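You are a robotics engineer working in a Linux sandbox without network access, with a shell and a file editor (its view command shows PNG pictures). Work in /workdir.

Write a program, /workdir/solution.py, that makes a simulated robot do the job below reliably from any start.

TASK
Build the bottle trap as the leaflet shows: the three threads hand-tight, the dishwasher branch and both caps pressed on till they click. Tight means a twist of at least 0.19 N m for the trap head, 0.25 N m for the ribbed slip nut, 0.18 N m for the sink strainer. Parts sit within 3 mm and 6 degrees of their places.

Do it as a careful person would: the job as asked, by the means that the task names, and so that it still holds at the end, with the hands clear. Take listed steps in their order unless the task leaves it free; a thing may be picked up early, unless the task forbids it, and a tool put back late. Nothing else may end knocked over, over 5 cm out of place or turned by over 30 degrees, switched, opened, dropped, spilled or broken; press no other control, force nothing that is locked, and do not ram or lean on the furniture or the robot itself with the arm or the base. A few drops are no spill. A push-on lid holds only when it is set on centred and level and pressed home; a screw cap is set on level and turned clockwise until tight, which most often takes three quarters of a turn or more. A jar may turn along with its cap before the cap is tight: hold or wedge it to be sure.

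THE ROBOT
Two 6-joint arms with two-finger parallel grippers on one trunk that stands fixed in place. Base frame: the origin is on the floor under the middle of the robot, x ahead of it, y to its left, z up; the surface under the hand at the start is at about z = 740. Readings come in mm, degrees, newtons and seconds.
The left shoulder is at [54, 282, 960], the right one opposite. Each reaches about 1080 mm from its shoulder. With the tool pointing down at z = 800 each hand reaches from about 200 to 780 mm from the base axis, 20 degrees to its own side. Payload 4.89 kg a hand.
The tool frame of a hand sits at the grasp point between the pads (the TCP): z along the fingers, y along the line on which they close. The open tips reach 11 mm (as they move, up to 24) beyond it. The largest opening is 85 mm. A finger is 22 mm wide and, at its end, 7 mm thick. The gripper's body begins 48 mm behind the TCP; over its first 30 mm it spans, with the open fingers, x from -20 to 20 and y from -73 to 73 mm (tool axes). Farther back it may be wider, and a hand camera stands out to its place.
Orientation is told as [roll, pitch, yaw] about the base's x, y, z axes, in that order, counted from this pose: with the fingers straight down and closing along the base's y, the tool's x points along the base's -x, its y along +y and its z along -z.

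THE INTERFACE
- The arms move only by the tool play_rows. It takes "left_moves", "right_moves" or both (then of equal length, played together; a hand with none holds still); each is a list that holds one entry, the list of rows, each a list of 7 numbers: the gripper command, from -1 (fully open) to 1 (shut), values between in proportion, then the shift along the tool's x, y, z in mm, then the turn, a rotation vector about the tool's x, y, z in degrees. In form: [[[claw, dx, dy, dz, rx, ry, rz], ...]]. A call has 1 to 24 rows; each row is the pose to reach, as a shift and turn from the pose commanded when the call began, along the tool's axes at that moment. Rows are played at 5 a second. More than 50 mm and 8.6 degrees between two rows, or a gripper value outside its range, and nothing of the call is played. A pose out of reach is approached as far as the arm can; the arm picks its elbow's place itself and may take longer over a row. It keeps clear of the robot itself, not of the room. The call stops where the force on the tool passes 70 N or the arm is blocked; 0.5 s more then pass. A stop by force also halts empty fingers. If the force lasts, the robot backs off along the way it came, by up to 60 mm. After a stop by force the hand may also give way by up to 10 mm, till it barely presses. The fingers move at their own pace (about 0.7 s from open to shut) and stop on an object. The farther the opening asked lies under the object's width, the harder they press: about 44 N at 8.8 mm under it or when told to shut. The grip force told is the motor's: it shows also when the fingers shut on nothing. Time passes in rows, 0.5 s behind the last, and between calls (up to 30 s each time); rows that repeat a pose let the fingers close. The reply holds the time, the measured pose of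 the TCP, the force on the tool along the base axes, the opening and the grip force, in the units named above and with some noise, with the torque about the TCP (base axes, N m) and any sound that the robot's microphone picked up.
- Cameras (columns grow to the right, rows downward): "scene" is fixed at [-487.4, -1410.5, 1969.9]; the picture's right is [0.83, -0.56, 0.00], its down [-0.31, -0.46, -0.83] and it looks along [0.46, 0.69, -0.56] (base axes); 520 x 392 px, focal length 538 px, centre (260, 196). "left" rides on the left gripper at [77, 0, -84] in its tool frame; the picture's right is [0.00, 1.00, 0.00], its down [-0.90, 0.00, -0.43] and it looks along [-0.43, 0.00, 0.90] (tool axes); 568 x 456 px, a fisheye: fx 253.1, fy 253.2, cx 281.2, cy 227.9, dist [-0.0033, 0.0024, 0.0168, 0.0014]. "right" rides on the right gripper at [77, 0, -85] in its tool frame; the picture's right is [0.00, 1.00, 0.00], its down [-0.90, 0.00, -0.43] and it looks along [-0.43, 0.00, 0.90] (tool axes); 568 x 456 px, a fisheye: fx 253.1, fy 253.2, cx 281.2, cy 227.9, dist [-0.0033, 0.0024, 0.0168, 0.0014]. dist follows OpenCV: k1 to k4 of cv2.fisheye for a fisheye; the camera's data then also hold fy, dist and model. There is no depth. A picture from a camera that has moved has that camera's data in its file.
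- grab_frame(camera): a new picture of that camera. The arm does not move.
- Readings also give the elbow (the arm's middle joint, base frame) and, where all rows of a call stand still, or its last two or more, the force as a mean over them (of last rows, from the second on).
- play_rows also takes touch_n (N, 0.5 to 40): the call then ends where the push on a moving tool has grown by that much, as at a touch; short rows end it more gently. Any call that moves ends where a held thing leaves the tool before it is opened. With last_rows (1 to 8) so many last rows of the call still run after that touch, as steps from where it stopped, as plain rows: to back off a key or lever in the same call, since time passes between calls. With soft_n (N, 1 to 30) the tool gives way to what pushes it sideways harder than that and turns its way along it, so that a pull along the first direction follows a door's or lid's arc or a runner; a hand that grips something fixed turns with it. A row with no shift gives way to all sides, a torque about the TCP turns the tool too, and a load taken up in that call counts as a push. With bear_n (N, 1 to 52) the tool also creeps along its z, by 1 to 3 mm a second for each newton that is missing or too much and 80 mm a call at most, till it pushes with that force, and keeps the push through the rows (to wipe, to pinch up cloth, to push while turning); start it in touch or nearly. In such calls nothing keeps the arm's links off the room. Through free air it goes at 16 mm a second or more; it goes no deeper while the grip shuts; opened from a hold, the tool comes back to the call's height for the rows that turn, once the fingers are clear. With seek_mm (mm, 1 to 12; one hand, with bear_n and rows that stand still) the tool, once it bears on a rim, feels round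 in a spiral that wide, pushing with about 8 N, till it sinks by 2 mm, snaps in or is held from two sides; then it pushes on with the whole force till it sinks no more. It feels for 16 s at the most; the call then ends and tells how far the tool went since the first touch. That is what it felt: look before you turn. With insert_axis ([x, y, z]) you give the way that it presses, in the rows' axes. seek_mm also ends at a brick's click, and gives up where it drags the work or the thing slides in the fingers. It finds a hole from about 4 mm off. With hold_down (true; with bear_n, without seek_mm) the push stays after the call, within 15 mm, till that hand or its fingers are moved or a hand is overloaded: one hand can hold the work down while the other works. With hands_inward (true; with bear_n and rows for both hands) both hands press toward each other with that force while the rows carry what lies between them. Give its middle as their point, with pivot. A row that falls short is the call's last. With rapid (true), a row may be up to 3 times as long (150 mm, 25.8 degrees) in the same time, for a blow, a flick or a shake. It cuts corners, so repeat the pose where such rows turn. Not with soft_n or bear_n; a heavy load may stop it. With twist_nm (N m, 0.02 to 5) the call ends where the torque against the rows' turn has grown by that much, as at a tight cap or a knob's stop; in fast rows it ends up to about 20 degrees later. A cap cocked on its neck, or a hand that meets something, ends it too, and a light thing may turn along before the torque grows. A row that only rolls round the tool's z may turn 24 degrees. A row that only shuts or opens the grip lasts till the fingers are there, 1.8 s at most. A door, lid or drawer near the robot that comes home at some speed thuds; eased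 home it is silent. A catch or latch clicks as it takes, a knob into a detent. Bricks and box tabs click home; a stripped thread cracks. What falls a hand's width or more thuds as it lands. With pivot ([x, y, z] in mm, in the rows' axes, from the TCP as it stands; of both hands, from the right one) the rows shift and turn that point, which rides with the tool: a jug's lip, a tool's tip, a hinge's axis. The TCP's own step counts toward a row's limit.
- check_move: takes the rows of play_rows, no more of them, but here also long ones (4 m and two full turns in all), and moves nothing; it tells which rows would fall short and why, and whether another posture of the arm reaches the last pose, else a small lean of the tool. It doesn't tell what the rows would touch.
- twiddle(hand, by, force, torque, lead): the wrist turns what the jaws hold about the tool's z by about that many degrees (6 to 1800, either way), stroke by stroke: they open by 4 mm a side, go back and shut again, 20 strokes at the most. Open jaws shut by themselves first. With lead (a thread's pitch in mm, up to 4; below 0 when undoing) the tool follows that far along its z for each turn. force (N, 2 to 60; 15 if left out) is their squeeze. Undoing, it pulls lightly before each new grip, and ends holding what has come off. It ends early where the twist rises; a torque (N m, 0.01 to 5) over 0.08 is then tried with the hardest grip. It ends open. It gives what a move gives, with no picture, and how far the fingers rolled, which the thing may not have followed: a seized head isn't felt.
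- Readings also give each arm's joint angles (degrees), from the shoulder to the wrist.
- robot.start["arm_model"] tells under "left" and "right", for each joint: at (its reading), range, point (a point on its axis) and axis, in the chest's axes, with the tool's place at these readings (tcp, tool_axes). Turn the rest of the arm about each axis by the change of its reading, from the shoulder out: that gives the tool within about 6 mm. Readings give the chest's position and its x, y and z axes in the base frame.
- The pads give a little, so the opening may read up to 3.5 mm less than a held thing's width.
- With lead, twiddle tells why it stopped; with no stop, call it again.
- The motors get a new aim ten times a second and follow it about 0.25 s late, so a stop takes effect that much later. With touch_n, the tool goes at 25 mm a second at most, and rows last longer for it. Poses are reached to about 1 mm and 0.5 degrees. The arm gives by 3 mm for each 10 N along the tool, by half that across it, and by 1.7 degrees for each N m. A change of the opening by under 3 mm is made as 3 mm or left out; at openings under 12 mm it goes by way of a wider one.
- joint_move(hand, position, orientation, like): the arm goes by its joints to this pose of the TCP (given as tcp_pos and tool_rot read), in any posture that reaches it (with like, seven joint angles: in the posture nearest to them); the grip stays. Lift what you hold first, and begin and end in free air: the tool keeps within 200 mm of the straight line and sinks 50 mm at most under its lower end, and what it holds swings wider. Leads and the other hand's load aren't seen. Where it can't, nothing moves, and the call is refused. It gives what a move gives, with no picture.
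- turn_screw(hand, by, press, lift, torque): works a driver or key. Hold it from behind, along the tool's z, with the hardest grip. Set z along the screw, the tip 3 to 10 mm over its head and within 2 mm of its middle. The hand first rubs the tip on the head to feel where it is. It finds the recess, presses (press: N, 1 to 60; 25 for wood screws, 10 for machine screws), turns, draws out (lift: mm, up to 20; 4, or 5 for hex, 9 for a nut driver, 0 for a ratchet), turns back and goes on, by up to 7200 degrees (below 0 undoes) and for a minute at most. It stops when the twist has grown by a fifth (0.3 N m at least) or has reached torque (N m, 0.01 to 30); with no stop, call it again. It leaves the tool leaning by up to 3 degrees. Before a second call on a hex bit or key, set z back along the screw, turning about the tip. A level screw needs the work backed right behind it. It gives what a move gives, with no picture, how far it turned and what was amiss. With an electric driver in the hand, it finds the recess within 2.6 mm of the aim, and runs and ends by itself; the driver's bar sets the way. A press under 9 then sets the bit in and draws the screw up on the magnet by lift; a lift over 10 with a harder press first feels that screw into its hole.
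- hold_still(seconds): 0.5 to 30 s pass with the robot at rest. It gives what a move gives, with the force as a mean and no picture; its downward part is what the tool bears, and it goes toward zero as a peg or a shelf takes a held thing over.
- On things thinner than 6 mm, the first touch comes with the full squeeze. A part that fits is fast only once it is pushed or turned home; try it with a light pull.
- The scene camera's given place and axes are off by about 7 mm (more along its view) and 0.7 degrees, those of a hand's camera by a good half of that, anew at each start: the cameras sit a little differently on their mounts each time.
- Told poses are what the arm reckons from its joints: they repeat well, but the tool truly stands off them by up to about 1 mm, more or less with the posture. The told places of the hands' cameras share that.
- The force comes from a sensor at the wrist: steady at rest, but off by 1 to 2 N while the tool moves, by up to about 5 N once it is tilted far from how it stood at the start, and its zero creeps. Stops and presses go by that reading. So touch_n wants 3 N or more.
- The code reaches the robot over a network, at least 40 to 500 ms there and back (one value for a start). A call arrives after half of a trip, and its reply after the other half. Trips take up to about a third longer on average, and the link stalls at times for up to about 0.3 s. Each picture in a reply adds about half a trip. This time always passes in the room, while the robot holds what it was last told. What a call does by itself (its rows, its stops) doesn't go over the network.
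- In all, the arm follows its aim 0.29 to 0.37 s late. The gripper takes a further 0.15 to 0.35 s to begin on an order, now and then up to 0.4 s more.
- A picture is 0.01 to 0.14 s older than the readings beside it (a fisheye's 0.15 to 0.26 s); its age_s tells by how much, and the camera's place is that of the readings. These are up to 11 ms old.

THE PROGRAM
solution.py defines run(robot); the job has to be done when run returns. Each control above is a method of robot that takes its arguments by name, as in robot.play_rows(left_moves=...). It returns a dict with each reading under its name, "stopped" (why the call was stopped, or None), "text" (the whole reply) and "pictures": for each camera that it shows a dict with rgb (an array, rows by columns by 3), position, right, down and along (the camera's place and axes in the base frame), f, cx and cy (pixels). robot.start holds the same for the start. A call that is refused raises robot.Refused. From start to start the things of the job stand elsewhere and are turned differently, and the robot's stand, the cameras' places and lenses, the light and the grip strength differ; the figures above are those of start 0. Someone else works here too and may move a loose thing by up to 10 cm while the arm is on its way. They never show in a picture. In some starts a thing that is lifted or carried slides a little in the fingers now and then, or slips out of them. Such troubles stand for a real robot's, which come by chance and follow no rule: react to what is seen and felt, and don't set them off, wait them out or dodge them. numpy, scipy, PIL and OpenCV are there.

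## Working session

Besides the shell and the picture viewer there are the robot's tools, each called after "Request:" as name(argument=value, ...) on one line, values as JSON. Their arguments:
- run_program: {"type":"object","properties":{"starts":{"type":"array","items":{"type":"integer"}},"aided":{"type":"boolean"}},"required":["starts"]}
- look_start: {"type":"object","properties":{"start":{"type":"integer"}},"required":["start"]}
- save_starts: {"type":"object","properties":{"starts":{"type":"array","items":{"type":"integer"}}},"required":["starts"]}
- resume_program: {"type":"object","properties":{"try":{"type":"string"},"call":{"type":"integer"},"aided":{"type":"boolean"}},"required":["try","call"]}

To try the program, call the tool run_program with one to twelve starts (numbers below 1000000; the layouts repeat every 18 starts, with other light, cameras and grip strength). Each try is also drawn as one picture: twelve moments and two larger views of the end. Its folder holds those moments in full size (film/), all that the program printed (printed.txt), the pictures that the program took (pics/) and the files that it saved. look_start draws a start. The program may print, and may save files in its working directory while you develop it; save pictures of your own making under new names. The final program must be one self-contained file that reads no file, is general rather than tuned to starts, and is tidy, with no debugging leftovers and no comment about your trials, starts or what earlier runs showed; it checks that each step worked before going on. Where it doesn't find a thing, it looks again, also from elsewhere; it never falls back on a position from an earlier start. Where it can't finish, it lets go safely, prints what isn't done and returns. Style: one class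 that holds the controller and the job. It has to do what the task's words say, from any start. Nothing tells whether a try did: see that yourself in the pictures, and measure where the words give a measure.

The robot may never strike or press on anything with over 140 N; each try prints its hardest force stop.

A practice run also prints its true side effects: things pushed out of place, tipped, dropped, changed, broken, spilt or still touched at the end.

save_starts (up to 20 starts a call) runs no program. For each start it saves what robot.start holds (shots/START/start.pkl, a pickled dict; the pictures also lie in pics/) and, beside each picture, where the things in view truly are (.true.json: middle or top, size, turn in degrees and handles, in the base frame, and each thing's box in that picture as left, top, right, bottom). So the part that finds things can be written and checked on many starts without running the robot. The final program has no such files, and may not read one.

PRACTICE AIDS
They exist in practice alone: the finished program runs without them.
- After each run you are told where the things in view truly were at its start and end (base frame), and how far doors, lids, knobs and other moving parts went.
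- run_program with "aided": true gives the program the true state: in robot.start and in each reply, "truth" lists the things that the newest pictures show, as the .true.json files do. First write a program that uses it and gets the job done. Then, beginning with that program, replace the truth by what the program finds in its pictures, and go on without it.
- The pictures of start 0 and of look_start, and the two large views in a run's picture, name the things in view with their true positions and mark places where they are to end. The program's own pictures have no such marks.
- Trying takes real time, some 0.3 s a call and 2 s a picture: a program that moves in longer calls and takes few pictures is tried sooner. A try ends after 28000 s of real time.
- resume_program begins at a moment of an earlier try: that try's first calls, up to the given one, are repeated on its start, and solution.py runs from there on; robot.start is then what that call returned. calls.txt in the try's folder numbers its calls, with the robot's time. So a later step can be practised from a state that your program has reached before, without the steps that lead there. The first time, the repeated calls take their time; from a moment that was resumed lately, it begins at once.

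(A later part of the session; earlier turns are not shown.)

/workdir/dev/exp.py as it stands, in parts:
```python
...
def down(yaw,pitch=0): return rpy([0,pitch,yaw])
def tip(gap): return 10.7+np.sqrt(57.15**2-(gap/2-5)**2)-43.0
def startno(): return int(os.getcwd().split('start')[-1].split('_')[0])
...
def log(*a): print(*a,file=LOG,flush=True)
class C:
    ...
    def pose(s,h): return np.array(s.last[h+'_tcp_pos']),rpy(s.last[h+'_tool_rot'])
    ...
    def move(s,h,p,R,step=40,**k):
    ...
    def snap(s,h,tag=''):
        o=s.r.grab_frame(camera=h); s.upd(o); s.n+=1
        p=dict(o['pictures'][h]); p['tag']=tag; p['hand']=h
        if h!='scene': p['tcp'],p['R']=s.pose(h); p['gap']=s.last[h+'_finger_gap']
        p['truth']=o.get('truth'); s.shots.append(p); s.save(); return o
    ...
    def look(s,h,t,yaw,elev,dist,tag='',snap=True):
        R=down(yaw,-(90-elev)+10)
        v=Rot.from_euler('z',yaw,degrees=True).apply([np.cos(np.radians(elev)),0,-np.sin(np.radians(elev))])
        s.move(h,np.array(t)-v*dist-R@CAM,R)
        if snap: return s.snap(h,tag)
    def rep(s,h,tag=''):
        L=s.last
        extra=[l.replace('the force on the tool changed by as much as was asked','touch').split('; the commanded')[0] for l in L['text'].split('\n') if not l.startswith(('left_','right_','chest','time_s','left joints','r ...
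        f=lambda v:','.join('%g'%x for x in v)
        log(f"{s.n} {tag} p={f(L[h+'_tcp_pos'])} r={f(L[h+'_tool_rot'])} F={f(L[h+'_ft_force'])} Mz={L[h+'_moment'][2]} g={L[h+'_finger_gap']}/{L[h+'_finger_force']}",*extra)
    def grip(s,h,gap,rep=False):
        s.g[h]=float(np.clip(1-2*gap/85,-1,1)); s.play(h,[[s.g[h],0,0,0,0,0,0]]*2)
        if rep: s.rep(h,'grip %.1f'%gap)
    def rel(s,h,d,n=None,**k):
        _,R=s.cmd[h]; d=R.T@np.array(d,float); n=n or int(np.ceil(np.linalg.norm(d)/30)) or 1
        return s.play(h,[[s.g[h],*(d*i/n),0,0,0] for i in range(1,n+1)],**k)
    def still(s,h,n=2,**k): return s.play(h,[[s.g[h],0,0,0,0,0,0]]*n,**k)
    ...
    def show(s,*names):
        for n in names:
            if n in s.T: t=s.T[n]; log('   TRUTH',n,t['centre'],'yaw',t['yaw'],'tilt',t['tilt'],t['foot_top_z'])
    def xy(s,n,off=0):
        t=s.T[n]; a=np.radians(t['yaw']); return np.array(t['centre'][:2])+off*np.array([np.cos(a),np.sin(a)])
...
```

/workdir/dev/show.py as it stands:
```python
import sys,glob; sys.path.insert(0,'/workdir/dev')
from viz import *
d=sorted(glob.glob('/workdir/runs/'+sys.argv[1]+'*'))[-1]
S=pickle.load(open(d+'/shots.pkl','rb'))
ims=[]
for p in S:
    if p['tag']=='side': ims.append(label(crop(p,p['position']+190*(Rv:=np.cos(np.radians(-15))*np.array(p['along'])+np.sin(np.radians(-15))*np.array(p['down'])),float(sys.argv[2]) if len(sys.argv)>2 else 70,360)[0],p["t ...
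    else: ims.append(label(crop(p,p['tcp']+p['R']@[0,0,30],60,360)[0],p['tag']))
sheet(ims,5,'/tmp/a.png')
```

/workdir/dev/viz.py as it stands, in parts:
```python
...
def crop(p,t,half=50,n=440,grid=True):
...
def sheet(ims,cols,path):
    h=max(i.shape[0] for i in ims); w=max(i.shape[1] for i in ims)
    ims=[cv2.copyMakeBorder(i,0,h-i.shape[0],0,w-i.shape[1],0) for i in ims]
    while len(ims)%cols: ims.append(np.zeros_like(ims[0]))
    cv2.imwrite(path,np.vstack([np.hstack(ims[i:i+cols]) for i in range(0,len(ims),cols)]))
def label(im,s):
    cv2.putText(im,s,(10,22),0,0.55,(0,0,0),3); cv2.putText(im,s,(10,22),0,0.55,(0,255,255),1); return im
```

View /workdir/start0/pics/000_scene.png

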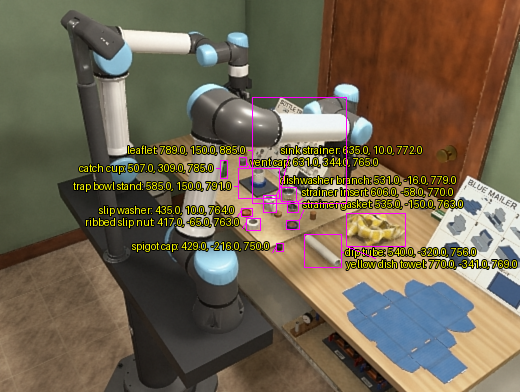

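```bash
cd /workdir; cat > /tmp/v.py <<'E'
import sys; sys.path.insert(0,'/workdir/dev')
from viz import *
S=pickle.load(open('runs/003_start0/shots.pkl','rb'))
for i,p in enumerate(S): print(i,p['tag'],p.get('hand'),np.round(p['position']))
print(S[0]['truth'])
E
python /tmp/v.py; for d in runs/00[6-9]*; do echo $d; cat $d/log.txt | head -20; done | cut -c1-200 | head -150; ls runs/002_start0 runs/002_start0/pics; cat shots/0/pics/*left.true.json | head -50
```

```text
0  left [ 488.  266. 1147.]
1 trap bowl stand left [585. 150. 981.]
2 trap bowl stand left [475. 150. 946.]
3 catch cup left [507. 309. 944.]
4 catch cup left [409. 309. 925.]
5 bowl seal left [445. 400. 923.]
6 bowl seal left [347. 400. 901.]
7 trap head left [536. 436. 935.]
8 trap head left [438. 435. 915.]
9 vent cap left [631. 345. 954.]
10 vent cap left [522. 344. 921.]
11 vent float left [683. 402. 954.]
12 vent float left [576. 400. 920.]
13 trap head left [516. 321. 913.]
14 trap head left [536. 436. 955.]
15 trap head left [516. 549. 913.]
16 ribbed slip nut right [418. -65. 924.]
17 ribbed slip nut right [320. -65. 903.]
18 slip washer right [435.  10. 925.]
19 slip washer right [338.  10. 904.]
20 dishwasher branch right [531. -17. 939.]
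21 dishwasher branch right [434. -14. 919.]
22 sink strainer right [635.  10. 932.]
23 sink strainer right [537.  10. 912.]
24 strainer insert right [607. -58. 931.]
25 strainer insert right [509. -58. 910.]
26 strainer gasket right [ 536. -149.  923.]
27 strainer gasket right [ 438. -150.  902.]
28 spigot cap right [ 431. -216.  911.]
29 spigot cap right [ 332. -216.  889.]
30 dip tube right [ 540. -320.  917.]
31 dip tube right [ 443. -319.  896.]
[{'name': 'catch cup', 'centre': [507.0, 309.0, 785.0], 'size': [42.0, 42.0, 66.0], 'yaw': 24.0, 'tilt': 0, 'foot_top_z': [752.0, 818.0]}, {'name': 'bowl seal', 'centre': [445.0, 400.0, 763.0], 'size': [50.0, 50.0, 6.0], 'yaw': -90.0, 'tilt': 0, 'foot_top_z': [760.0, 766.0]}, {'name': 'vent float', 'centre': [685.0, 401.0, 764.0], 'size': [15.0, 15.0, 24.0], 'yaw': 49.0, 'tilt': 0, 'foot_top_z': [752.0, 776.0]}, {'name': 'dip tube', 'centre': [540.0, -320.0, 756.0], 'size': [32.0, 32.0, 165.0], 'yaw': -180.0, 'tilt': 90, 'foot_top_z': [737.0, 775.0]}, {'name': 'slip washer', 'centre': [435.0, 10.0, 764.0], 'size': [41.0, 41.0, 8.0], 'yaw': -90.0, 'tilt': 0, 'foot_top_z': [760.0, 768.0]}, {'name': 'strainer gasket', 'centre': [535.0, -150.0, 763.0], 'size': [48.0, 48.0, 7.0], 'yaw': -90.0, 'tilt': 0, 'foot_top_z': [760.0, 767.0]}, {'name': 'strainer insert', 'centre': [606.0, -58.0, 770.0], 'size': [41.0, 41.0, 37.0], 'yaw': 10.0, 'tilt': 0, 'foot_top_z': [752.0, 789.0]}, {'name': 'trap head', 'centre': [536.0, 435.0, 775.0], 'size': [121.0, 58.0, 74.0], 'yaw': 105.0, 'tilt': 96, 'foot_top_z': [734.0, 815.0]}, {'name': 'vent cap', 'centre': [631.0, 344.0, 765.0], 'size': [31.0, 31.0, 26.0], 'yaw': -127.0, 'tilt': 0, 'foot_top_z': [752.0, 778.0]}, {'name': 'ribbed slip nut', 'centre': [417.0, -65.0, 763.0], 'size': [49.0, 49.0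, 22.0], 'yaw': -35.0, 'tilt': 0, 'foot_top_z': [752.0, 774.0]}, {'name': 'dishwasher branch', 'centre': [531.0, -16.0, 779.0], 'size': [88.0, 48.0, 54.0], 'yaw': 75.0, 'tilt': 0, 'foot_top_z': [752.0, 806.0]}, {'name': 'spigot cap', 'centre': [429.0, -216.0, 750.0], 'size': [25.0, 25.0, 20.0], 'yaw': -71.0, 'tilt': 0, 'foot_top_z': [740.0, 760.0]}, {'name': 'sink strainer', 'centre': [635.0, 10.0, 772.0], 'size': [58.0, 58.0, 40.0], 'yaw': -90.0, 'tilt': 0, 'foot_top_z': [752.0, 792.0]}, {'name': 'yellow dish towel', 'centre': [770.0, -341.0, 769.0], 'corners': [[670.0, -307.0, 761.0], [741.0, -401.0, 764.0], [883.0, -395.0, 746.0], [753.0, -232.0, 757.0]], 'top_z': 825.0, 'own_corners': [[883.0, -395.0, 746.0], [785.0, -349.0, 741.0], [691.0, -293.0, 741.0], [800.0, -280.0, 741.0]], 'lies_open': 0.16}, {'name': 'trap bowl stand', 'centre': [585.0, 150.0, 791.0], 'size': [140.0, 110.0, 78.0], 'yaw': -90.0, 'tilt': 0, 'foot_top_z': [752.0, 830.0]}, {'name': 'leaflet', 'centre': [789.0, 150.0, 885.0], 'size': [420.0, 193.0, 265.0], 'yaw': -90.0, 'tilt': 0, 'foot_top_z': [752.0, 1017.0]}]
runs/006_start14
runs/006_start32
runs/006_start50
runs/007_start14
7 grip 39.0 p=699.2,122.1,832 r=-0.1,0.1,90 F=-0.1,0.3,-0.1 Mz=0.0 g=41.6/20.8
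8 lifted catch cup p=698.6,121.8,843.6 r=0,0.1,90 F=-0.3,-0.1,-0.3 Mz=-0.01 g=41.6/20.6
   TRUTH catch cup [698.0, 122.0, 797.0] yaw 156.0 tilt 0 [763.0, 830.0]
11 cup in p=634.9,-0.2,853.6 r=0,0,0.2 F=0.5,0.2,0.8 Mz=0.0 g=41.6/20.6 stopped in row 17 (left hand): touch
   TRUTH catch cup [635.0, 0.0, 807.0] yaw 66.0 tilt 0 [774.0, 840.0]
19 grip 47.0 p=494,250.3,782.6 r=-0.1,-0.1,-0.3 F=0.2,-0.3,-0.1 Mz=0.0 g=50.0/10.8
20 lifted bowl seal p=494.9,250.1,793.8 r=-0.1,-0.1,-0.3 F=-0.3,-0.3,-0.2 Mz=-0.01 g=46.8/0.1 stopped in row 4 (left hand): the held thing left the tool
   TRUTH bowl seal [496.0, 250.0, 763.0] yaw -90.0 tilt 0 [760.0, 766.0]
28 grip 47.0 p=495.3,250.3,784.3 r=-0.1,-0.1,0.2 F=0.1,0.2,-0.5 Mz=0.0 g=50.0/11.4
29 lifted bowl seal p=496,250,794.3 r=-0.1,-0.1,0.2 F=0.2,-0.2,-0.5 Mz=-0.01 g=46.8/0.0 stopped in row 4 (left hand): the held thing left the tool
   TRUTH bowl seal [496.0, 250.0, 763.0] yaw -91.0 tilt 0 [760.0, 766.0]
37 grip 47.0 p=495.6,250.2,785.4 r=-0.1,-0.1,0.2 F=-0.1,-0.1,0 Mz=0.01 g=50.0/9.6
38 lifted bowl seal p=497,249.8,793.3 r=-0.1,-0.1,0.2 F=0,-0.4,-0.6 Mz=-0.01 g=46.8/0.0 stopped in row 3 (left hand): the held thing left the tool
   TRUTH bowl seal [496.0, 250.0, 763.0] yaw -91.0 tilt 0 [760.0, 766.0]
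42 seal on p=635.5,0.4,851.1 r=-0.1,-0.1,0.2 F=-0.4,0,0.7 Mz=0.01 g=46.8/0.3 stopped in row 18 (left hand): touch
   TRUTH bowl seal [496.0, 250.0, 763.0] yaw -91.0 tilt 0 [760.0, 766.0]
52 grip 30.0 p=594.5,279.6,837.9 r=-0.1,0.3,90 F=-0.3,0.2,0.7 Mz=0.01 g=40.9/42.3
53 lifted trap head p=594.5,279.6,850.1 r=-0.1,0.3,90 F=0,-0.2,-1.9 Mz=-0.01 g=40.9/42.9
   TRUTH trap head [594.0, 249.0, 801.0] yaw -90.0 tilt 0 [764.0, 838.0]
57 head on p=635.3,-0.3,912.1 r=-0.1,0.3,89.9 F=-0.5,0.1,-0.1 Mz=-0.02 g=40.9/42.6 stopped in row 11 (left hand): touch
runs/007_start32
7 grip 39.0 p=704.6,178.3,832.4 r=0.3,0.1,90.1 F=0,0.1,2.5 Mz=0.0 g=41.6/17.7
8 lifted catch cup p=704.2,178.3,843.9 r=0.2,0.1,90.1 F=0.4,-0.2,-0.6 Mz=-0.03 g=41.6/17.7
   TRUTH catch cup [704.0, 179.0, 796.0] yaw 158.0 tilt 0 [763.0, 830.0]
11 cup in p=635.4,-0.4,854.2 r=0.2,-0.1,-0.1 F=0,-0.4,1.2 Mz=-0.04 g=41.6/17.7 stopped in row 17 (left hand): touch
   TRUTH catch cup [636.0, 0.0, 807.0] yaw 67.0 tilt 0 [774.0, 840.0]
19 grip 45.0 p=494.5,249.8,783.1 r=0.2,-0.1,-0.1 F=0.3,-0.2,-0.3 Mz=0.0 g=50.0/18.5
20 lifted bowl seal p=494.9,249.4,791.5 r=0.2,-0.1,-0.1 F=0.2,-0.4,-0.4 Mz=-0.04 g=43.2/0.0 stopped in row 3 (left hand): the held thing left the tool
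   TRUTH bowl seal [495.0, 249.0, 764.0] yaw -90.0 tilt 3 [760.0, 769.0]
28 grip 45.0 p=494.2,248.6,784 r=0.2,-0.1,-0.1 F=0,-0.4,-0.5 Mz=-0.01 g=50.0/19.1
29 lifted bowl seal p=494.3,248.4,792.4 r=0.2,-0.1,-0.1 F=-0.2,-0.2,-0.2 Mz=-0.04 g=43.2/0.2 stopped in row 3 (left hand): the held thing left the tool
   TRUTH bowl seal [495.0, 246.0, 764.0] yaw -91.0 tilt 9 [757.0, 771.0]
37 grip 45.0 p=494.3,245.6,785.2 r=0.2,-0.1,-0.1 F=0.1,0.1,0.3 Mz=-0.01 g=45.1/0.9
38 lifted bowl seal p=494.2,245.5,797.1 r=0.2,-0.1,-0.1 F=0.1,0,-0.4 Mz=-0.05 g=45.1/0.0
   TRUTH bowl seal [494.0, 243.0, 763.0] yaw -92.0 tilt 15 [753.0, 773.0]
43 seal on p=635.8,0.4,851.8 r=0.1,-0.1,-0.1 F=0,-1,1.1 Mz=0.02 g=45.1/0.4 stopped in row 18 (left hand): touch
   TRUTH bowl seal [494.0, 243.0, 763.0] yaw -92.0 tilt 15 [753.0, 773.0]
52 grip 30.0 p=595.5,281.4,838.8 r=-0.1,-0.3,90.3 F=0.5,-0.1,1 Mz=-0.03 g=40.8/31.8
53 lifted trap head p=595.2,281.4,850.3 r=-0.2,-0.4,90.3 F=0.2,-0.8,-1.4 Mz=-0.03 g=40.8/31.7
   TRUTH trap head [595.0, 249.0, 801.0] yaw -90.0 tilt 0 [763.0, 838.0]
56 head on p=634.1,0.9,912.8 r=-0.2,0.1,149.9 F=-3.3,1.3,-1 Mz=-0.01 g=40.8/32.0 stopped in row 12 (left hand): touch
runs/007_start50
7 grip 39.0 p=699,121.2,832.1 r=0,0.1,89.9 F=0.1,0.3,0.9 Mz=0.0 g=41.6/17.6
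8 lifted catch cup p=698.8,121.7,843.6 r=0,0.1,89.9 F=-0.1,0.3,-0.4 Mz=-0.01 g=41.6/17.9
   TRUTH catch cup [699.0, 122.0, 796.0] yaw 156.0 tilt 0 [763.0, 830.0]
11 cup in p=635.5,-0.1,907.9 r=-0.3,0.1,0.1 F=0.2,-0.2,-0.8 Mz=0.0 g=41.6/17.9 stopped in row 5 (left hand): touch
   TRUTH catch cup [634.0, 1.0, 807.0] yaw 67.0 tilt 0 [774.0, 840.0]
19 grip 41.0 p=495.7,249.8,784.1 r=0.2,-0.1,0.1 F=0.2,0.1,0.6 Mz=0.0 g=49.9/34.6
20 lifted bowl seal p=495.7,249.7,794.4 r=0.1,-0.2,0.1 F=0.4,0.3,-0.1 Mz=0.0 g=40.0/0.1 stopped in row 4 (left hand): the held thing left the tool
   TRUTH bowl seal [495.0, 247.0, 764.0] yaw -90.0 tilt 7 [759.0, 770.0]
28 grip 41.0 p=495.5,246.5,785.8 r=0.3,-0.2,0.1 F=-0.5,0.8,4.1 Mz=0.01 g=41.1/0.7
29 lifted bowl seal p=495.4,246.8,796 r=0.1,-0.1,0.1 F=0.2,0.4,-0.4 Mz=-0.01 g=40.7/0.1
   TRUTH bowl seal [495.0, 243.0, 763.0] yaw -89.0 tilt 16 [753.0, 773.0]
37 grip 41.0 p=495.4,242.5,786.1 r=0.2,-0.1,0.1 F=0.6,0,2.9 Mz=0.02 g=40.7/0.4
38 lifted bowl seal p=495,242.6,797.1 r=0.1,-0.1,0.1 F=-0.4,0.6,0.2 Mz=0.0 g=40.7/0.0
   TRUTH bowl seal [496.0, 239.0, 763.0] yaw -91.0 tilt 19 [751.0, 775.0]
42 seal on p=634.8,-0.7,861.5 r=0.2,-0.1,0.1 F=0.5,0.5,1.2 Mz=0.02 g=40.7/0.3 stopped in row 11 (left hand): touch
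   TRUTH bowl seal [496.0, 239.0, 763.0] yaw -91.0 tilt 19 [751.0, 775.0]
51 grip 30.0 p=595.5,280.3,838.2 r=-0.2,0.2,90 F=0.5,0.6,1.1 Mz=0.01 g=40.7/38.6
52 lifted trap head p=595.8,280.2,850.2 r=-0.2,0.1,90 F=0.2,0.2,-1.4 Mz=0.0 g=40.7/39.5
   TRUTH trap head [596.0, 249.0, 801.0] yaw -91.0 tilt 0 [764.0, 838.0]
55 head on p=634.5,0.2,912.2 r=-0.1,-0.3,29.8 F=-0.5,1.4,0.5 Mz=0.02 g=40.7/39.1 stopped in row 11 (left hand): touch
runs/008_start14
7 grip 45.0 p=494.6,250.4,774 r=-0.1,0,89.9 F=0.3,-0.1,0 Mz=0.02 g=50.0/16.9
 tip 752.763820644353
10 grip 45.0 p=494.8,250.3,780.2 r=-0.1,0,90 F=0.1,0.1,-0.2 Mz=0.0 g=50.0/18.5
 tip 758.9638206443531
12 up p=494.7,250.5,781.4 r=-0.1,0,90 F=-0.1,-0.2,-0.5 Mz=-0.01 g=48.1/9.8
   TRUTH bowl seal [494.0, 250.0, 764.0] yaw -90.0 tilt 1 [761.0, 767.0]
13 up p=494.5,250.4,782.2 r=-0.2,0,89.9 F=-0.2,0.3,-0.3 Mz=-0.01 g=48.4/9.9
   TRUTH bowl seal [494.0, 250.0, 764.0] yaw -90.0 tilt 1 [761.0, 768.0]
14 up p=494.7,250.5,783.4 r=-0.1,0,90 F=0,0,-0.2 Mz=0.0 g=48.1/9.0
   TRUTH bowl seal [494.0, 250.0, 765.0] yaw -91.0 tilt 2 [761.0, 768.0]
16 up p=494.6,250.3,784.3 r=-0.1,0,90 F=0.3,-0.1,-0.4 Mz=-0.01 g=48.8/12.5
   TRUTH bowl seal [494.0, 250.0, 765.0] yaw -90.0 tilt 3 [760.0, 769.0]
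17 up p=494.5,250.2,786.4 r=-0.1,0,89.9 F=-0.2,0,-0.4 Mz=-0.01 g=48.1/8.9
   TRUTH bowl seal [494.0, 250.0, 765.0] yaw -90.0 tilt 4 [760.0, 770.0]
18 up p=494.6,250.2,786.6 r=-0.1,0,90 F=0,0,-0.1 Mz=-0.01 g=44.8/0.0 stopped in row 1 (left hand): the held thing left the tool
   TRUTH bowl seal [491.0, 250.0, 764.0] yaw -90.0 tilt 8 [758.0, 771.0]
20 up p=494.7,250.2,787.8 r=-0.1,0,90 F=0.2,0.2,-0.3 Mz=-0.02 g=44.8/0.0
   TRUTH bowl seal [491.0, 250.0, 764.0] yaw -90.0 tilt 8 [758.0, 771.0]
23 grip 45.0 p=494.6,250.3,782.1 r=-0.1,0,90 F=0.3,-0.1,0 Mz=-0.01 g=44.8/0.1
 tip 760.863820644353
runs/008_start32
7 grip 36.0 p=484.3,-140,776 r=0.1,-0.1,89.9 F=0.1,0.3,0.2 Mz=0.0 g=40.5/18.2
 tip 753.2920687536788
10 grip 36.0 p=484.9,-140.5,781.6 r=0.1,-0.1,89.9 F=0,0.2,0.1 Mz=0.0 g=40.5/18.0
 tip 758.8920687536788
12 up p=484.9,-140.5,782.7 r=0.1,-0.1,89.9 F=0.1,0.2,0 Mz=0.0 g=40.5/18.1
   TRUTH slip washer [485.0, -140.0, 765.0] yaw -90.0 tilt 0 [761.0, 769.0]
13 up p=485,-140.5,784.3 r=0.1,-0.1,89.9 F=-0.3,0.1,0.1 Mz=-0.01 g=40.5/18.3
   TRUTH slip washer [485.0, -140.0, 767.0] yaw -90.0 tilt 0 [763.0, 771.0]
14 up p=484.9,-140.6,785.3 r=0.1,-0.1,89.9 F=-0.2,0.1,-0.1 Mz=-0.01 g=40.5/18.6
   TRUTH slip washer [485.0, -140.0, 768.0] yaw -90.0 tilt 0 [764.0, 772.0]
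16 up p=484.8,-140.4,786.2 r=0.1,-0.1,89.9 F=-0.3,0.3,-0.2 Mz=0.0 g=40.5/18.6
   TRUTH slip washer [485.0, -140.0, 769.0] yaw -90.0 tilt 0 [765.0, 773.0]
17 up p=484.8,-140.5,787.5 r=0.1,-0.1,89.9 F=-0.1,0.1,0 Mz=0.0 g=40.5/18.1
   TRUTH slip washer [485.0, -140.0, 770.0] yaw -90.0 tilt 0 [766.0, 774.0]
18 up p=485,-140.5,789.1 r=0.1,-0.1,89.9 F=-0.4,0.2,0 Mz=0.0 g=40.5/18.3
   TRUTH slip washer [485.0, -140.0, 772.0] yaw -90.0 tilt 0 [768.0, 776.0]
20 up p=484.9,-140.4,790.4 r=0.1,-0.1,89.9 F=-0.2,-0.2,0 Mz=0.01 g=40.5/19.1
   TRUTH slip washer [485.0, -140.0, 773.0] yaw -90.0 tilt 0 [769.0, 777.0]
runs/008_start50
STOP stopped in row 3 (right hand): the force on the tool passed its limit at 70 N (the readings are from after the stop); the commanded pose is now the measured one
4 grip 43.0 p=591.3,-306.3,812.7 r=-2.5,6.1,89 F=-0.7,-0.9,3.4 Mz=-0.05 g=43.1/0.0 stops so far: 1, the hardest at 70 N
 tip 791.1008116944236
7 grip 43.0 p=590.4,-304.8,803.5 r=-4.7,11.3,89 F=-3.5,-3.3,52.1 Mz=-0.2 g=43.1/0.0 stops so far: 1, the hardest at 70 N
 tip 781.9008116944235
8 up p=590.6,-304.2,803.7 r=-4.6,11.2,89 F=-3.7,-3.4,51.5 Mz=-0.21 g=43.1/0.0 stops so far: 1, the hardest at 70 N
   TRUTH strainer gasket [585.0, -300.0, 763.0] yaw -90.0 tilt 0 [760.0, 767.0]
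9 up p=590,-304,803.9 r=-4.2,11.1,89.1 F=-3.6,-4.1,48.1 Mz=-0.2 g=43.1/0.0 stops so far: 1, the hardest at 70 N
   TRUTH strainer gasket [585.0, -300.0, 763.0] yaw -90.0 tilt 0 [760.0, 767.0]
10 up p=589.7,-304.3,804 r=-4.2,11,89.2 F=-3.1,-3.7,46.8 Mz=-0.18 g=43.1/0.0 stops so far: 1, the hardest at 70 N
   TRUTH strainer gasket [585.0, -300.0, 763.0] yaw -90.0 tilt 0 [760.0, 767.0]
11 up p=590.1,-303.5,804.3 r=-4.1,10.8,89.2 F=-2.8,-3.7,44.9 Mz=-0.18 g=43.1/0.1 stops so far: 1, the hardest at 70 N
   TRUTH strainer gasket [585.0, -300.0, 763.0] yaw -90.0 tilt 0 [760.0, 767.0]
12 up p=589.5,-303.8,804.3 r=-4,10.6,89.3 F=-2.8,-3.9,43.2 Mz=-0.16 g=43.1/0.1 stops so far: 1, the hardest at 70 N
   TRUTH strainer gasket [585.0, -300.0, 763.0] yaw -90.0 tilt 0 [760.0, 767.0]
13 up p=589.1,-302.8,804.8 r=-3.9,10.4,89.3 F=-2.8,-3.3,41.2 Mz=-0.16 g=43.1/0.1 stops so far: 1, the hardest at 70 N
   TRUTH strainer gasket [585.0, -300.0, 763.0] yaw -90.0 tilt 0 [760.0, 767.0]
14 up p=589.2,-303.6,805.1 r=-3.8,10.2,89.4 F=-2.3,-3.9,39.1 Mz=-0.15 g=43.1/0.1 stops so far: 1, the hardest at 70 N
   TRUTH strainer gasket [585.0, -300.0, 763.0] yaw -90.0 tilt 0 [760.0, 767.0]
17 grip 43.0 p=590.3,-304.4,803.6 r=-4.2,11.3,89.4 F=-3.3,-4,50.6 Mz=-0.19 g=43.1/0.1 stops so far: 1, the hardest at 70 N
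runs/009_start14
7 grip 39.0 p=699.2,122.1,832 r=-0.1,0.1,90 F=-0.1,0.3,-0.1 Mz=0.0 g=41.6/20.8
8 lifted catch cup p=698.6,121.8,843.6 r=0,0.1,90 F=-0.3,-0.1,-0.3 Mz=-0.01 g=41.6/20.6
   TRUTH catch cup [698.0, 122.0, 797.0] yaw 156.0 tilt 0 [763.0, 830.0]
   TRUTH catch cup [635.0, 0.0, 807.0] yaw 66.0 tilt 0 [774.0, 840.0]
20 grip 48.0 p=494.2,249.6,775 r=-0.1,-0.1,-0.3 F=-0.2,0.6,-0.2 Mz=0.01 g=49.7/6.1
21 lifted bowl seal p=494.4,249.5,786.5 r=-0.1,-0.1,-0.3 F=-0.3,0.1,-0.4 Mz=-0.02 g=48.1/0.2 stopped in row 4 (left hand): the held thing left the tool
   TRUTH bowl seal [495.0, 249.0, 765.0] yaw -90.0 tilt 0 [762.0, 768.0]
25 above p=635.4,0.2,864.8 r=-0.1,-0.1,-0.3 F=0,0.1,-0.3 Mz=-0.01 g=47.5/0.0
   TRUTH bowl seal [495.0, 249.0, 763.0] yaw -90.0 tilt 0 [760.0, 766.0]
runs/009_start32
7 grip 39.0 p=699.6,121.5,832 r=0.2,0.1,90.1 F=0.5,0.2,0.2 Mz=-0.02 g=41.6/18.5
8 lifted catch cup p=699.3,121.7,843.4 r=0.2,0.1,90.1 F=0.4,-0.1,-0.3 Mz=-0.03 g=41.6/18.1
   TRUTH catch cup [699.0, 122.0, 797.0] yaw 156.0 tilt 0 [764.0, 830.0]
   TRUTH catch cup [635.0, 0.0, 807.0] yaw 70.0 tilt 0 [774.0, 840.0]
19 grip 47.0 p=495.7,249.9,776.3 r=0,-0.1,0 F=0.6,-0.3,0.1 Mz=-0.01 g=50.0/9.7
20 lifted bowl seal p=495.6,249.9,788.2 r=0,-0.1,0 F=0.5,-0.1,-0.6 Mz=-0.03 g=45.9/0.1 stopped in row 4 (left hand): the held thing left the tool
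   TRUTH bowl seal [495.0, 250.0, 763.0] yaw -90.0 tilt 0 [760.0, 766.0]
23 above p=635.6,-0.4,866.3 r=0.1,0,0 F=-0.3,0,-0.2 Mz=-0.03 g=45.9/0.0
   TRUTH bowl seal [495.0, 250.0, 763.0] yaw -90.0 tilt 0 [760.0, 766.0]
runs/009_start50
7 grip 39.0 p=699,121.2,832.1 r=0,0.1,89.9 F=0.1,0.3,0.9 Mz=0.0 g=41.6/17.6
8 lifted catch cup p=698.8,121.7,843.6 r=0,0.1,89.9 F=-0.1,0.3,-0.4 Mz=-0.01 g=41.6/17.9
runs/002_start0:
calls.txt
film
film.png
pics
printed.txt
solution.py

runs/002_start0/pics:
000_left.json
000_left.png
000_right.json
000_right.png
000_scene.json
000_scene.png
002_left.json
002_left.png
004_left.json
004_left.png
007_left.json
007_left.png
009_left.json
009_left.png
011_left.json
011_left.png
014_left.json
014_left.png
016_left.json
016_left.png
018_left.json
018_left.png
021_left.json
021_left.png
023_left.json
023_left.png
{"time_s": 0.0, "things": [{"name": "catch cup", "centre": [507.0, 309.0, 785.0], "size": [42.0, 42.0, 66.0], "yaw": 24.0, "tilt": 0, "foot_top_z": [752.0, 818.0], "box": [295, 114, 331, 147]}, {"name": "bowl seal", "centre": [445.0, 400.0, 763.0], "size": [50.0, 50.0, 6.0], "yaw": -90.0, "tilt": 0, "foot_top_z": [760.0, 766.0], "box": [353, 75, 389, 111]}, {"name": "vent float", "centre": [685.0, 401.0, 764.0], "size": [15.0, 15.0, 24.0], "yaw": 49.0, "tilt": 0, "foot_top_z": [752.0, 776.0], "box": [352, 229, 364, 243]}, {"name": "dip tube", "centre": [540.0, -320.0, 756.0], "size": [32.0, 32.0, 165.0], "yaw": -180.0, "tilt": 90, "foot_top_z": [737.0, 775.0], "box": [2, 161, 52, 186]}, {"name": "slip washer", "centre": [435.0, 10.0, 764.0], "size": [41.0, 41.0, 8.0], "yaw": -90.0, "tilt": 0, "foot_top_z": [760.0, 768.0], "box": [110, 81, 139, 112]}, {"name": "strainer gasket", "centre": [535.0, -150.0, 763.0], "size": [48.0, 48.0, 7.0], "yaw":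 -90.0, "tilt": 0, "foot_top_z": [760.0, 767.0], "box": [57, 150, 79, 178]}, {"name": "strainer insert", "centre": [606.0, -58.0, 770.0], "size": [41.0, 41.0, 37.0], "yaw": 10.0, "tilt": 0, "foot_top_z": [752.0, 789.0], "box": [97, 183, 120, 207]}, {"name": "trap head", "centre": [536.0, 435.0, 775.0], "size": [121.0, 58.0, 74.0], "yaw": 105.0, "tilt": 96, "foot_top_z": [734.0, 815.0], "box": [350, 127, 429, 187]}, {"name": "vent cap", "centre": [631.0, 344.0, 765.0], "size": [31.0, 31.0, 26.0], "yaw": -127.0, "tilt": 0, "foot_top_z": [752.0, 778.0], "box": [318, 196, 339, 218]}, {"name": "ribbed slip nut", "centre": [417.0, -65.0, 763.0], "size": [49.0, 49.0, 22.0], "yaw": -35.0, "tilt": 0, "foot_top_z": [752.0, 774.0], "box": [73, 74, 110, 115]}, {"name": "dishwasher branch", "centre": [531.0, -16.0, 779.0], "size": [88.0, 48.0, 54.0], "yaw": 75.0, "tilt": 0, "foot_top_z": [752.0, 806.0], "box": [82, 141, 142, 178]}, {"name": "spigot cap", "centre": [429.0, -216.0, 750.0], "size": [25.0, 25.0, 20.0], "yaw": -71.0, "tilt": 0, "foot_top_z": [740.0, 760.0], "box": [35, 107, 52, 126]}, {"name": "sink strainer", "centre": [635.0, 10.0, 772.0], "size": [58.0, 58.0, 40.0], "yaw": -90.0, "tilt": 0, "foot_top_z": [752.0, 792.0], "box": [118, 197, 150, 231]}, {"name": "yellow dish towel", "centre": [770.0, -341.0, 769.0], "corners": [[670.0, -307.0, 761.0], [741.0, -401.0, 764.0], [883.0, -395.0, 746.0], [753.0, -232.0, 757.0]], "top_z": 825.0, "own_corners": [[883.0, -395.0, 746.0], [785.0, -349.0, 741.0], [691.0, -293.0, 741.0], [800.0, -280.0, 741.0]], "lies_open": 0.16, "box": [25, 226, 77, 295]}, {"name": "trap bowl stand", "centre": [585.0, 150.0, 791.0], "size": [140.0, 110.0, 78.0], "yaw": -90.0, "tilt": 0, "foot_top_z": [752.0, 830.0], "box": [162, 142, 255, 213]}, {"name":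 "leaflet", "centre": [789.0, 150.0, 885.0], "size": [420.0, 193.0, 265.0], "yaw": -90.0, "tilt": 0, "foot_top_z": [752.0, 1017.0], "box": [69, 235, 360, 422]}]}cat: runs/006_start14/log.txt: No such file or directory
cat: runs/006_start32/log.txt: No such file or directory
cat: runs/006_start50/log.txt: No such file or directory
```

```bash
cd /workdir; cat > /tmp/v.py <<'E'
import sys; sys.path.insert(0,'/workdir/dev')
from viz import *
S=pickle.load(open('runs/003_start0/shots.pkl','rb'))
ims=[]
for i in [5,6,18,19,26,27,1,2]:
    p=S[i]; t=[t for t in p['truth'] if t['name']==p['tag']][0]
    ims.append(label(crop(p,t['centre'],40 if i>2 else 60,400)[0],p['tag']))
sheet(ims,4,'/tmp/a.png')
E
python /tmp/v.py
```

```text
(no output)
```

View /tmp/a.png

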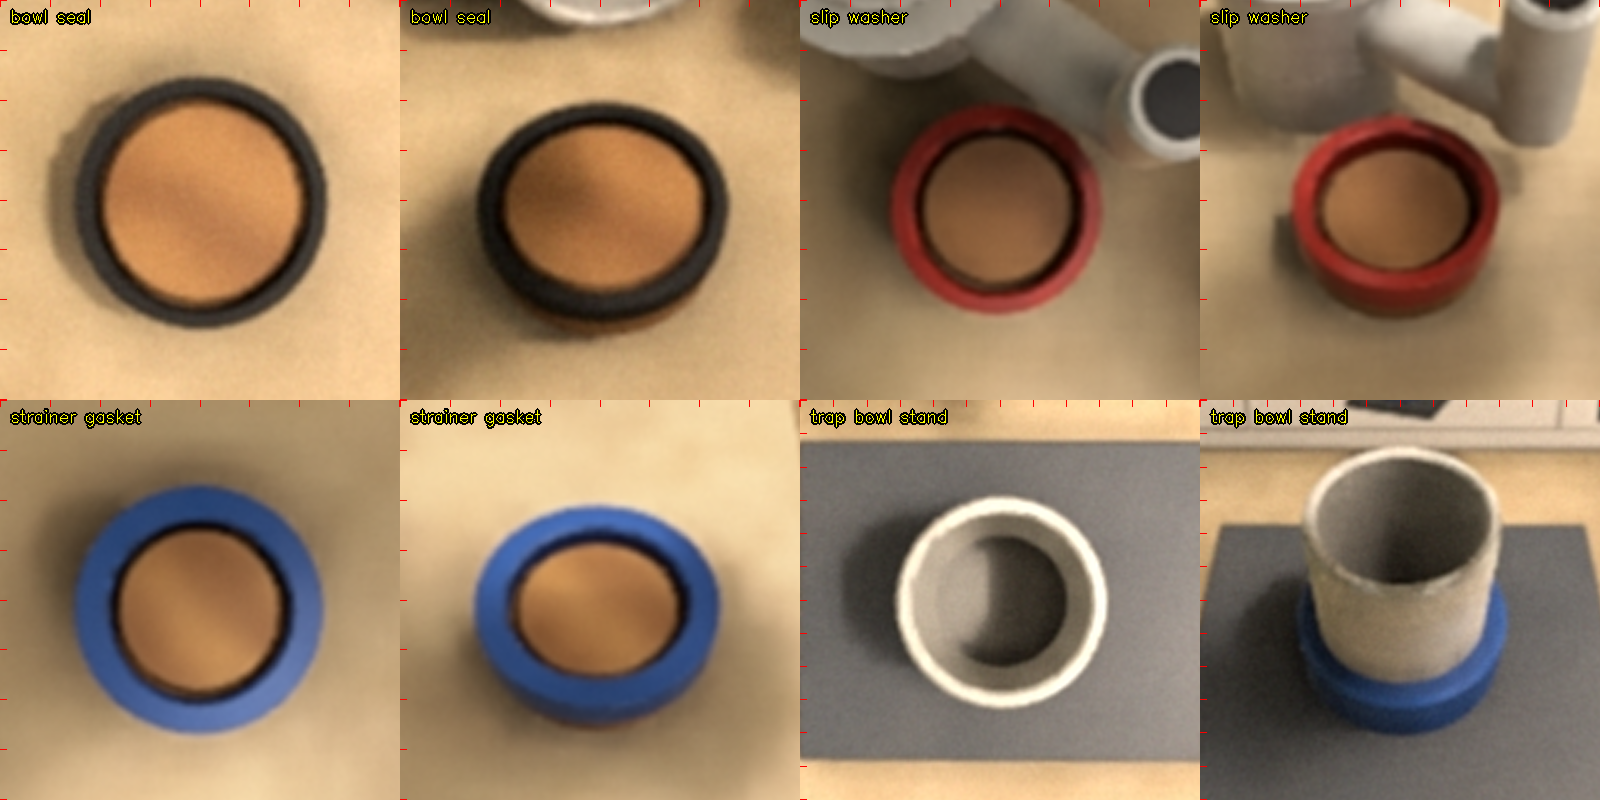

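```bash
cd /workdir; cat runs/008_start14/solution.py; tail -30 runs/008_start14/log.txt | cut -c1-180; python dev/show.py 008_start14 40
```

```text
import sys,time; sys.path.insert(0,'/workdir/dev')
from exp import *
def run(robot):
    c=C(robot); t0=time.time(); k=startno()//18
    h,o,n,w,yaw=[('left','right','bowl seal',50,90),('right','left','slip washer',41,90),('right','left','strainer gasket',48,90)][k]
    P=c.xy(n)
    if k==0: c.move(h,[*P,1000],down(yaw)); c.look(o,[*P,765],90,22,190,'side')
    if k==1: c.move(h,[*P,1000],down(yaw)); c.look(o,[*P,765],-75,24,190,'side')
    c.g[h]=1-2*(w+14)/85
    c.move(h,[*P,1000],down(yaw)); c.move(h,[*P,840],down(yaw))
    for zt in [753,759,761]:
        c.move(h,[*P,zt+tip(w)],down(yaw)); c.grip(h,w-5,True); log(' tip',c.pose(h)[0][2]-tip(w))
        if zt>753:
            if k<2: c.snap(o,'side')
            for i in range(7):
                c.rel(h,[0,0,1.2]); c.rep(h,'up'); c.show(n)
                if k<2 and i in(2,5): c.snap(o,'side')
            if c.T[n]['centre'][2]>768: break
        c.grip(h,w+14)
12 up p=494.7,250.5,781.4 r=-0.1,0,90 F=-0.1,-0.2,-0.5 Mz=-0.01 g=48.1/9.8
   TRUTH bowl seal [494.0, 250.0, 764.0] yaw -90.0 tilt 1 [761.0, 767.0]
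13 up p=494.5,250.4,782.2 r=-0.2,0,89.9 F=-0.2,0.3,-0.3 Mz=-0.01 g=48.4/9.9
   TRUTH bowl seal [494.0, 250.0, 764.0] yaw -90.0 tilt 1 [761.0, 768.0]
14 up p=494.7,250.5,783.4 r=-0.1,0,90 F=0,0,-0.2 Mz=0.0 g=48.1/9.0
   TRUTH bowl seal [494.0, 250.0, 765.0] yaw -91.0 tilt 2 [761.0, 768.0]
16 up p=494.6,250.3,784.3 r=-0.1,0,90 F=0.3,-0.1,-0.4 Mz=-0.01 g=48.8/12.5
   TRUTH bowl seal [494.0, 250.0, 765.0] yaw -90.0 tilt 3 [760.0, 769.0]
17 up p=494.5,250.2,786.4 r=-0.1,0,89.9 F=-0.2,0,-0.4 Mz=-0.01 g=48.1/8.9
   TRUTH bowl seal [494.0, 250.0, 765.0] yaw -90.0 tilt 4 [760.0, 770.0]
18 up p=494.6,250.2,786.6 r=-0.1,0,90 F=0,0,-0.1 Mz=-0.01 g=44.8/0.0 stopped in row 1 (left hand): the held thing left the tool
   TRUTH bowl seal [491.0, 250.0, 764.0] yaw -90.0 tilt 8 [758.0, 771.0]
20 up p=494.7,250.2,787.8 r=-0.1,0,90 F=0.2,0.2,-0.3 Mz=-0.02 g=44.8/0.0
   TRUTH bowl seal [491.0, 250.0, 764.0] yaw -90.0 tilt 8 [758.0, 771.0]
23 grip 45.0 p=494.6,250.3,782.1 r=-0.1,0,90 F=0.3,-0.1,0 Mz=-0.01 g=44.8/0.1
 tip 760.863820644353
25 up p=494.7,250.3,783.1 r=-0.1,0,90 F=0.2,-0.2,-0.3 Mz=-0.01 g=44.8/0.0
   TRUTH bowl seal [488.0, 250.0, 764.0] yaw -90.0 tilt 20 [752.0, 775.0]
26 up p=494.8,250.2,784 r=-0.1,0,90 F=-0.2,-0.3,-0.1 Mz=-0.01 g=44.8/0.0
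   TRUTH bowl seal [488.0, 250.0, 764.0] yaw -90.0 tilt 20 [752.0, 775.0]
27 up p=494.7,250.2,786.1 r=-0.1,0,90 F=0,-0.1,-0.2 Mz=0.0 g=44.8/0.0
   TRUTH bowl seal [488.0, 250.0, 764.0] yaw -90.0 tilt 20 [752.0, 775.0]
29 up p=494.6,250.2,787 r=-0.1,0,90 F=0.1,0.2,-0.7 Mz=0.0 g=44.8/0.1
   TRUTH bowl seal [488.0, 250.0, 764.0] yaw -90.0 tilt 20 [752.0, 775.0]
30 up p=494.8,250.2,788.2 r=-0.1,0,90 F=-0.1,-0.1,-0.7 Mz=-0.01 g=44.8/0.1
   TRUTH bowl seal [488.0, 250.0, 764.0] yaw -90.0 tilt 20 [752.0, 775.0]
31 up p=494.8,250.3,789.3 r=-0.1,0,90 F=0.1,-0.1,-0.7 Mz=0.0 g=44.8/0.1
   TRUTH bowl seal [488.0, 250.0, 764.0] yaw -90.0 tilt 20 [752.0, 775.0]
33 up p=494.8,250.4,790.1 r=-0.1,0,90 F=-0.2,-0.4,-0.4 Mz=0.0 g=44.8/0.1
   TRUTH bowl seal [488.0, 250.0, 764.0] yaw -90.0 tilt 20 [752.0, 775.0]
```

View /tmp/a.png

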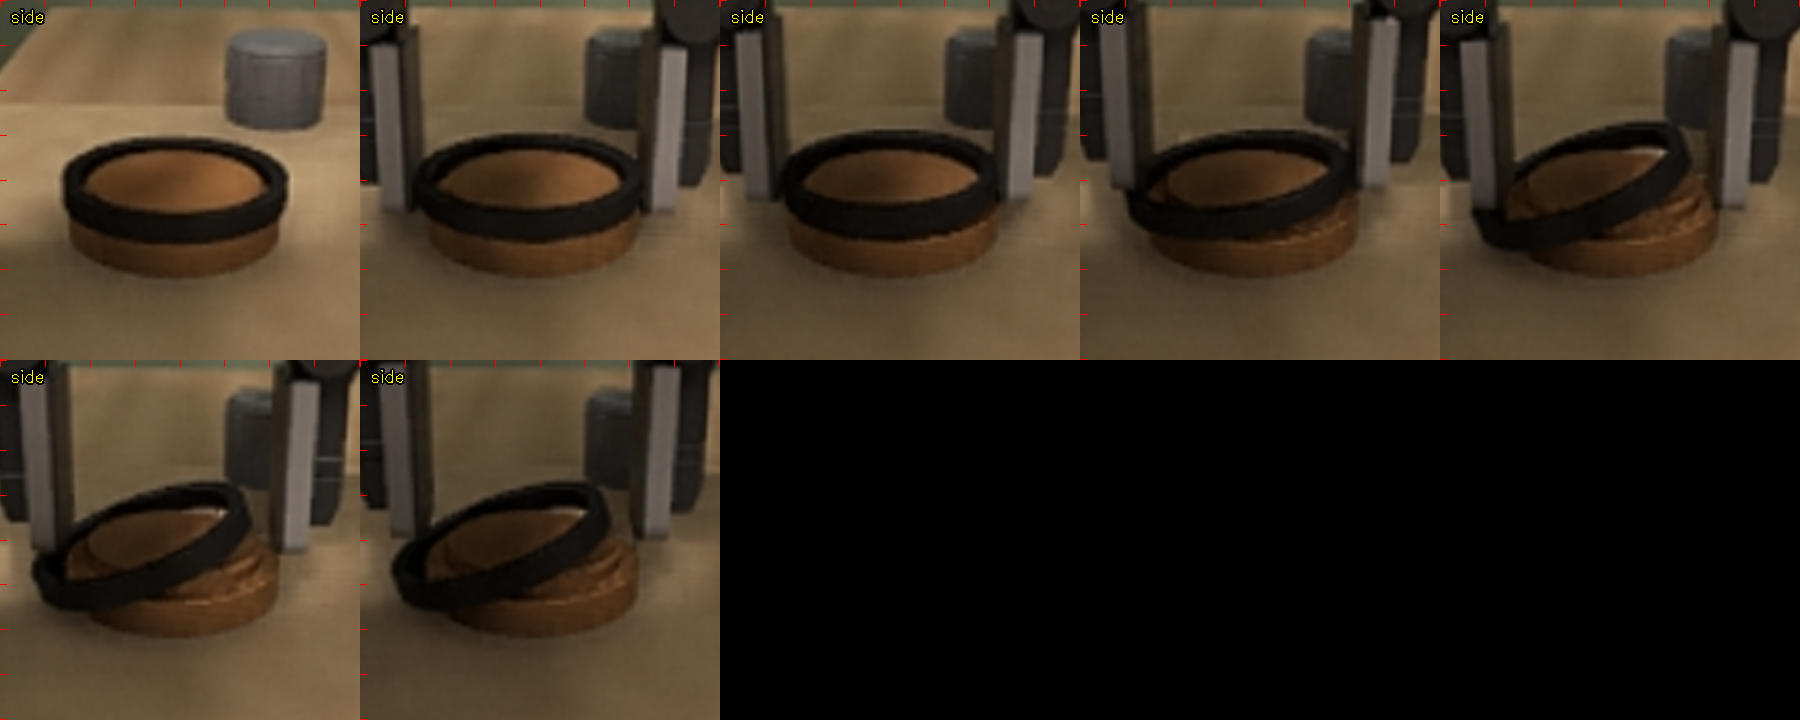

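```bash
cd /workdir; cat > solution.py <<'E'
import sys,time; sys.path.insert(0,'/workdir/dev')
from exp import *
def run(robot):
    c=C(robot); t0=time.time(); k=startno()//18
    h,o,n='left','right','bowl seal'; yaw=90
    P=c.xy(n)
    c.move(h,[*P,1000],down(yaw)); c.look(o,[*P,770],90,22,190,snap=False)
    if k<2:
        c.grip(h,14)
        c.move(h,[*P,805],down(yaw)); c.rel(h,[0,0,-25],n=20,touch_n=4); c.rep(h,'boss'); z=c.pose(h)[0][2]; log('boss top',z-tip(14))
        c.rel(h,[0,0,10])
    if k==0:
        Q=P+[22,0]; c.move(h,[*Q,z+10],down(yaw)); c.move(h,[*Q,z+0.6],down(yaw)); c.rep(h,'down'); c.grip(h,0,True)
    if k==1:
        c.move(h,[*P,z+0.5],down(yaw)); c.rep(h,'down')
        for g in [18,22,26,30]: c.grip(h,g,True); c.show(n)
    if k>=2:
        c.g[h]=1-2*62/85; c.move(h,[*P,820],down(yaw)); c.move(h,[*P,755+tip(50)],down(yaw)); c.grip(h,[49.3,46][k-2],True)
    c.show(n); c.snap(o,'side')
    if k==3:
        c.rel(h,[0,0,60],n=1,rapid=True); c.rep(h,'up'); c.show(n)
        c.rel(h,[0,0,-40]); 
    else:
        for i in range(3):
            c.rel(h,[0,0,[2,3,15][i]]); c.rep(h,'up'); c.show(n)
    c.snap(o,'side'); c.still(h,20); c.rep(h,'wait'); c.show(n); c.rel(h,[0,0,100]);  c.rel(h,[0,0,-100]); c.rep(h,'moved'); c.show(n); c.snap(o,'side')
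E
cat > dev/sides.py <<'E'
import sys,glob; sys.path.insert(0,'/workdir/dev')
from viz import *
ims=[]
half=float(sys.argv[2]) if len(sys.argv)>2 else 70
for d in sorted(glob.glob('/workdir/runs/'+sys.argv[1]+'*')):
  try: S=pickle.load(open(d+'/shots.pkl','rb'))
  except: continue
  for p in S:
    if p['tag'].startswith('side'): ims.append(label(crop(p,p['position']+190*(np.cos(np.radians(-15))*np.array(p['along'])+np.sin(np.radians(-15))*np.array(p['down'])),half,300)[0],d.split('start')[-1]+p["tag"][4:]))
    else: ims.append(label(crop(p,p['tcp']+p['R']@[0,0,30],60,300)[0],p['tag']))
sheet(ims,int(sys.argv[3]) if len(sys.argv)>3 else 6,'/tmp/a.png')
E
```

```text
(no output)
```

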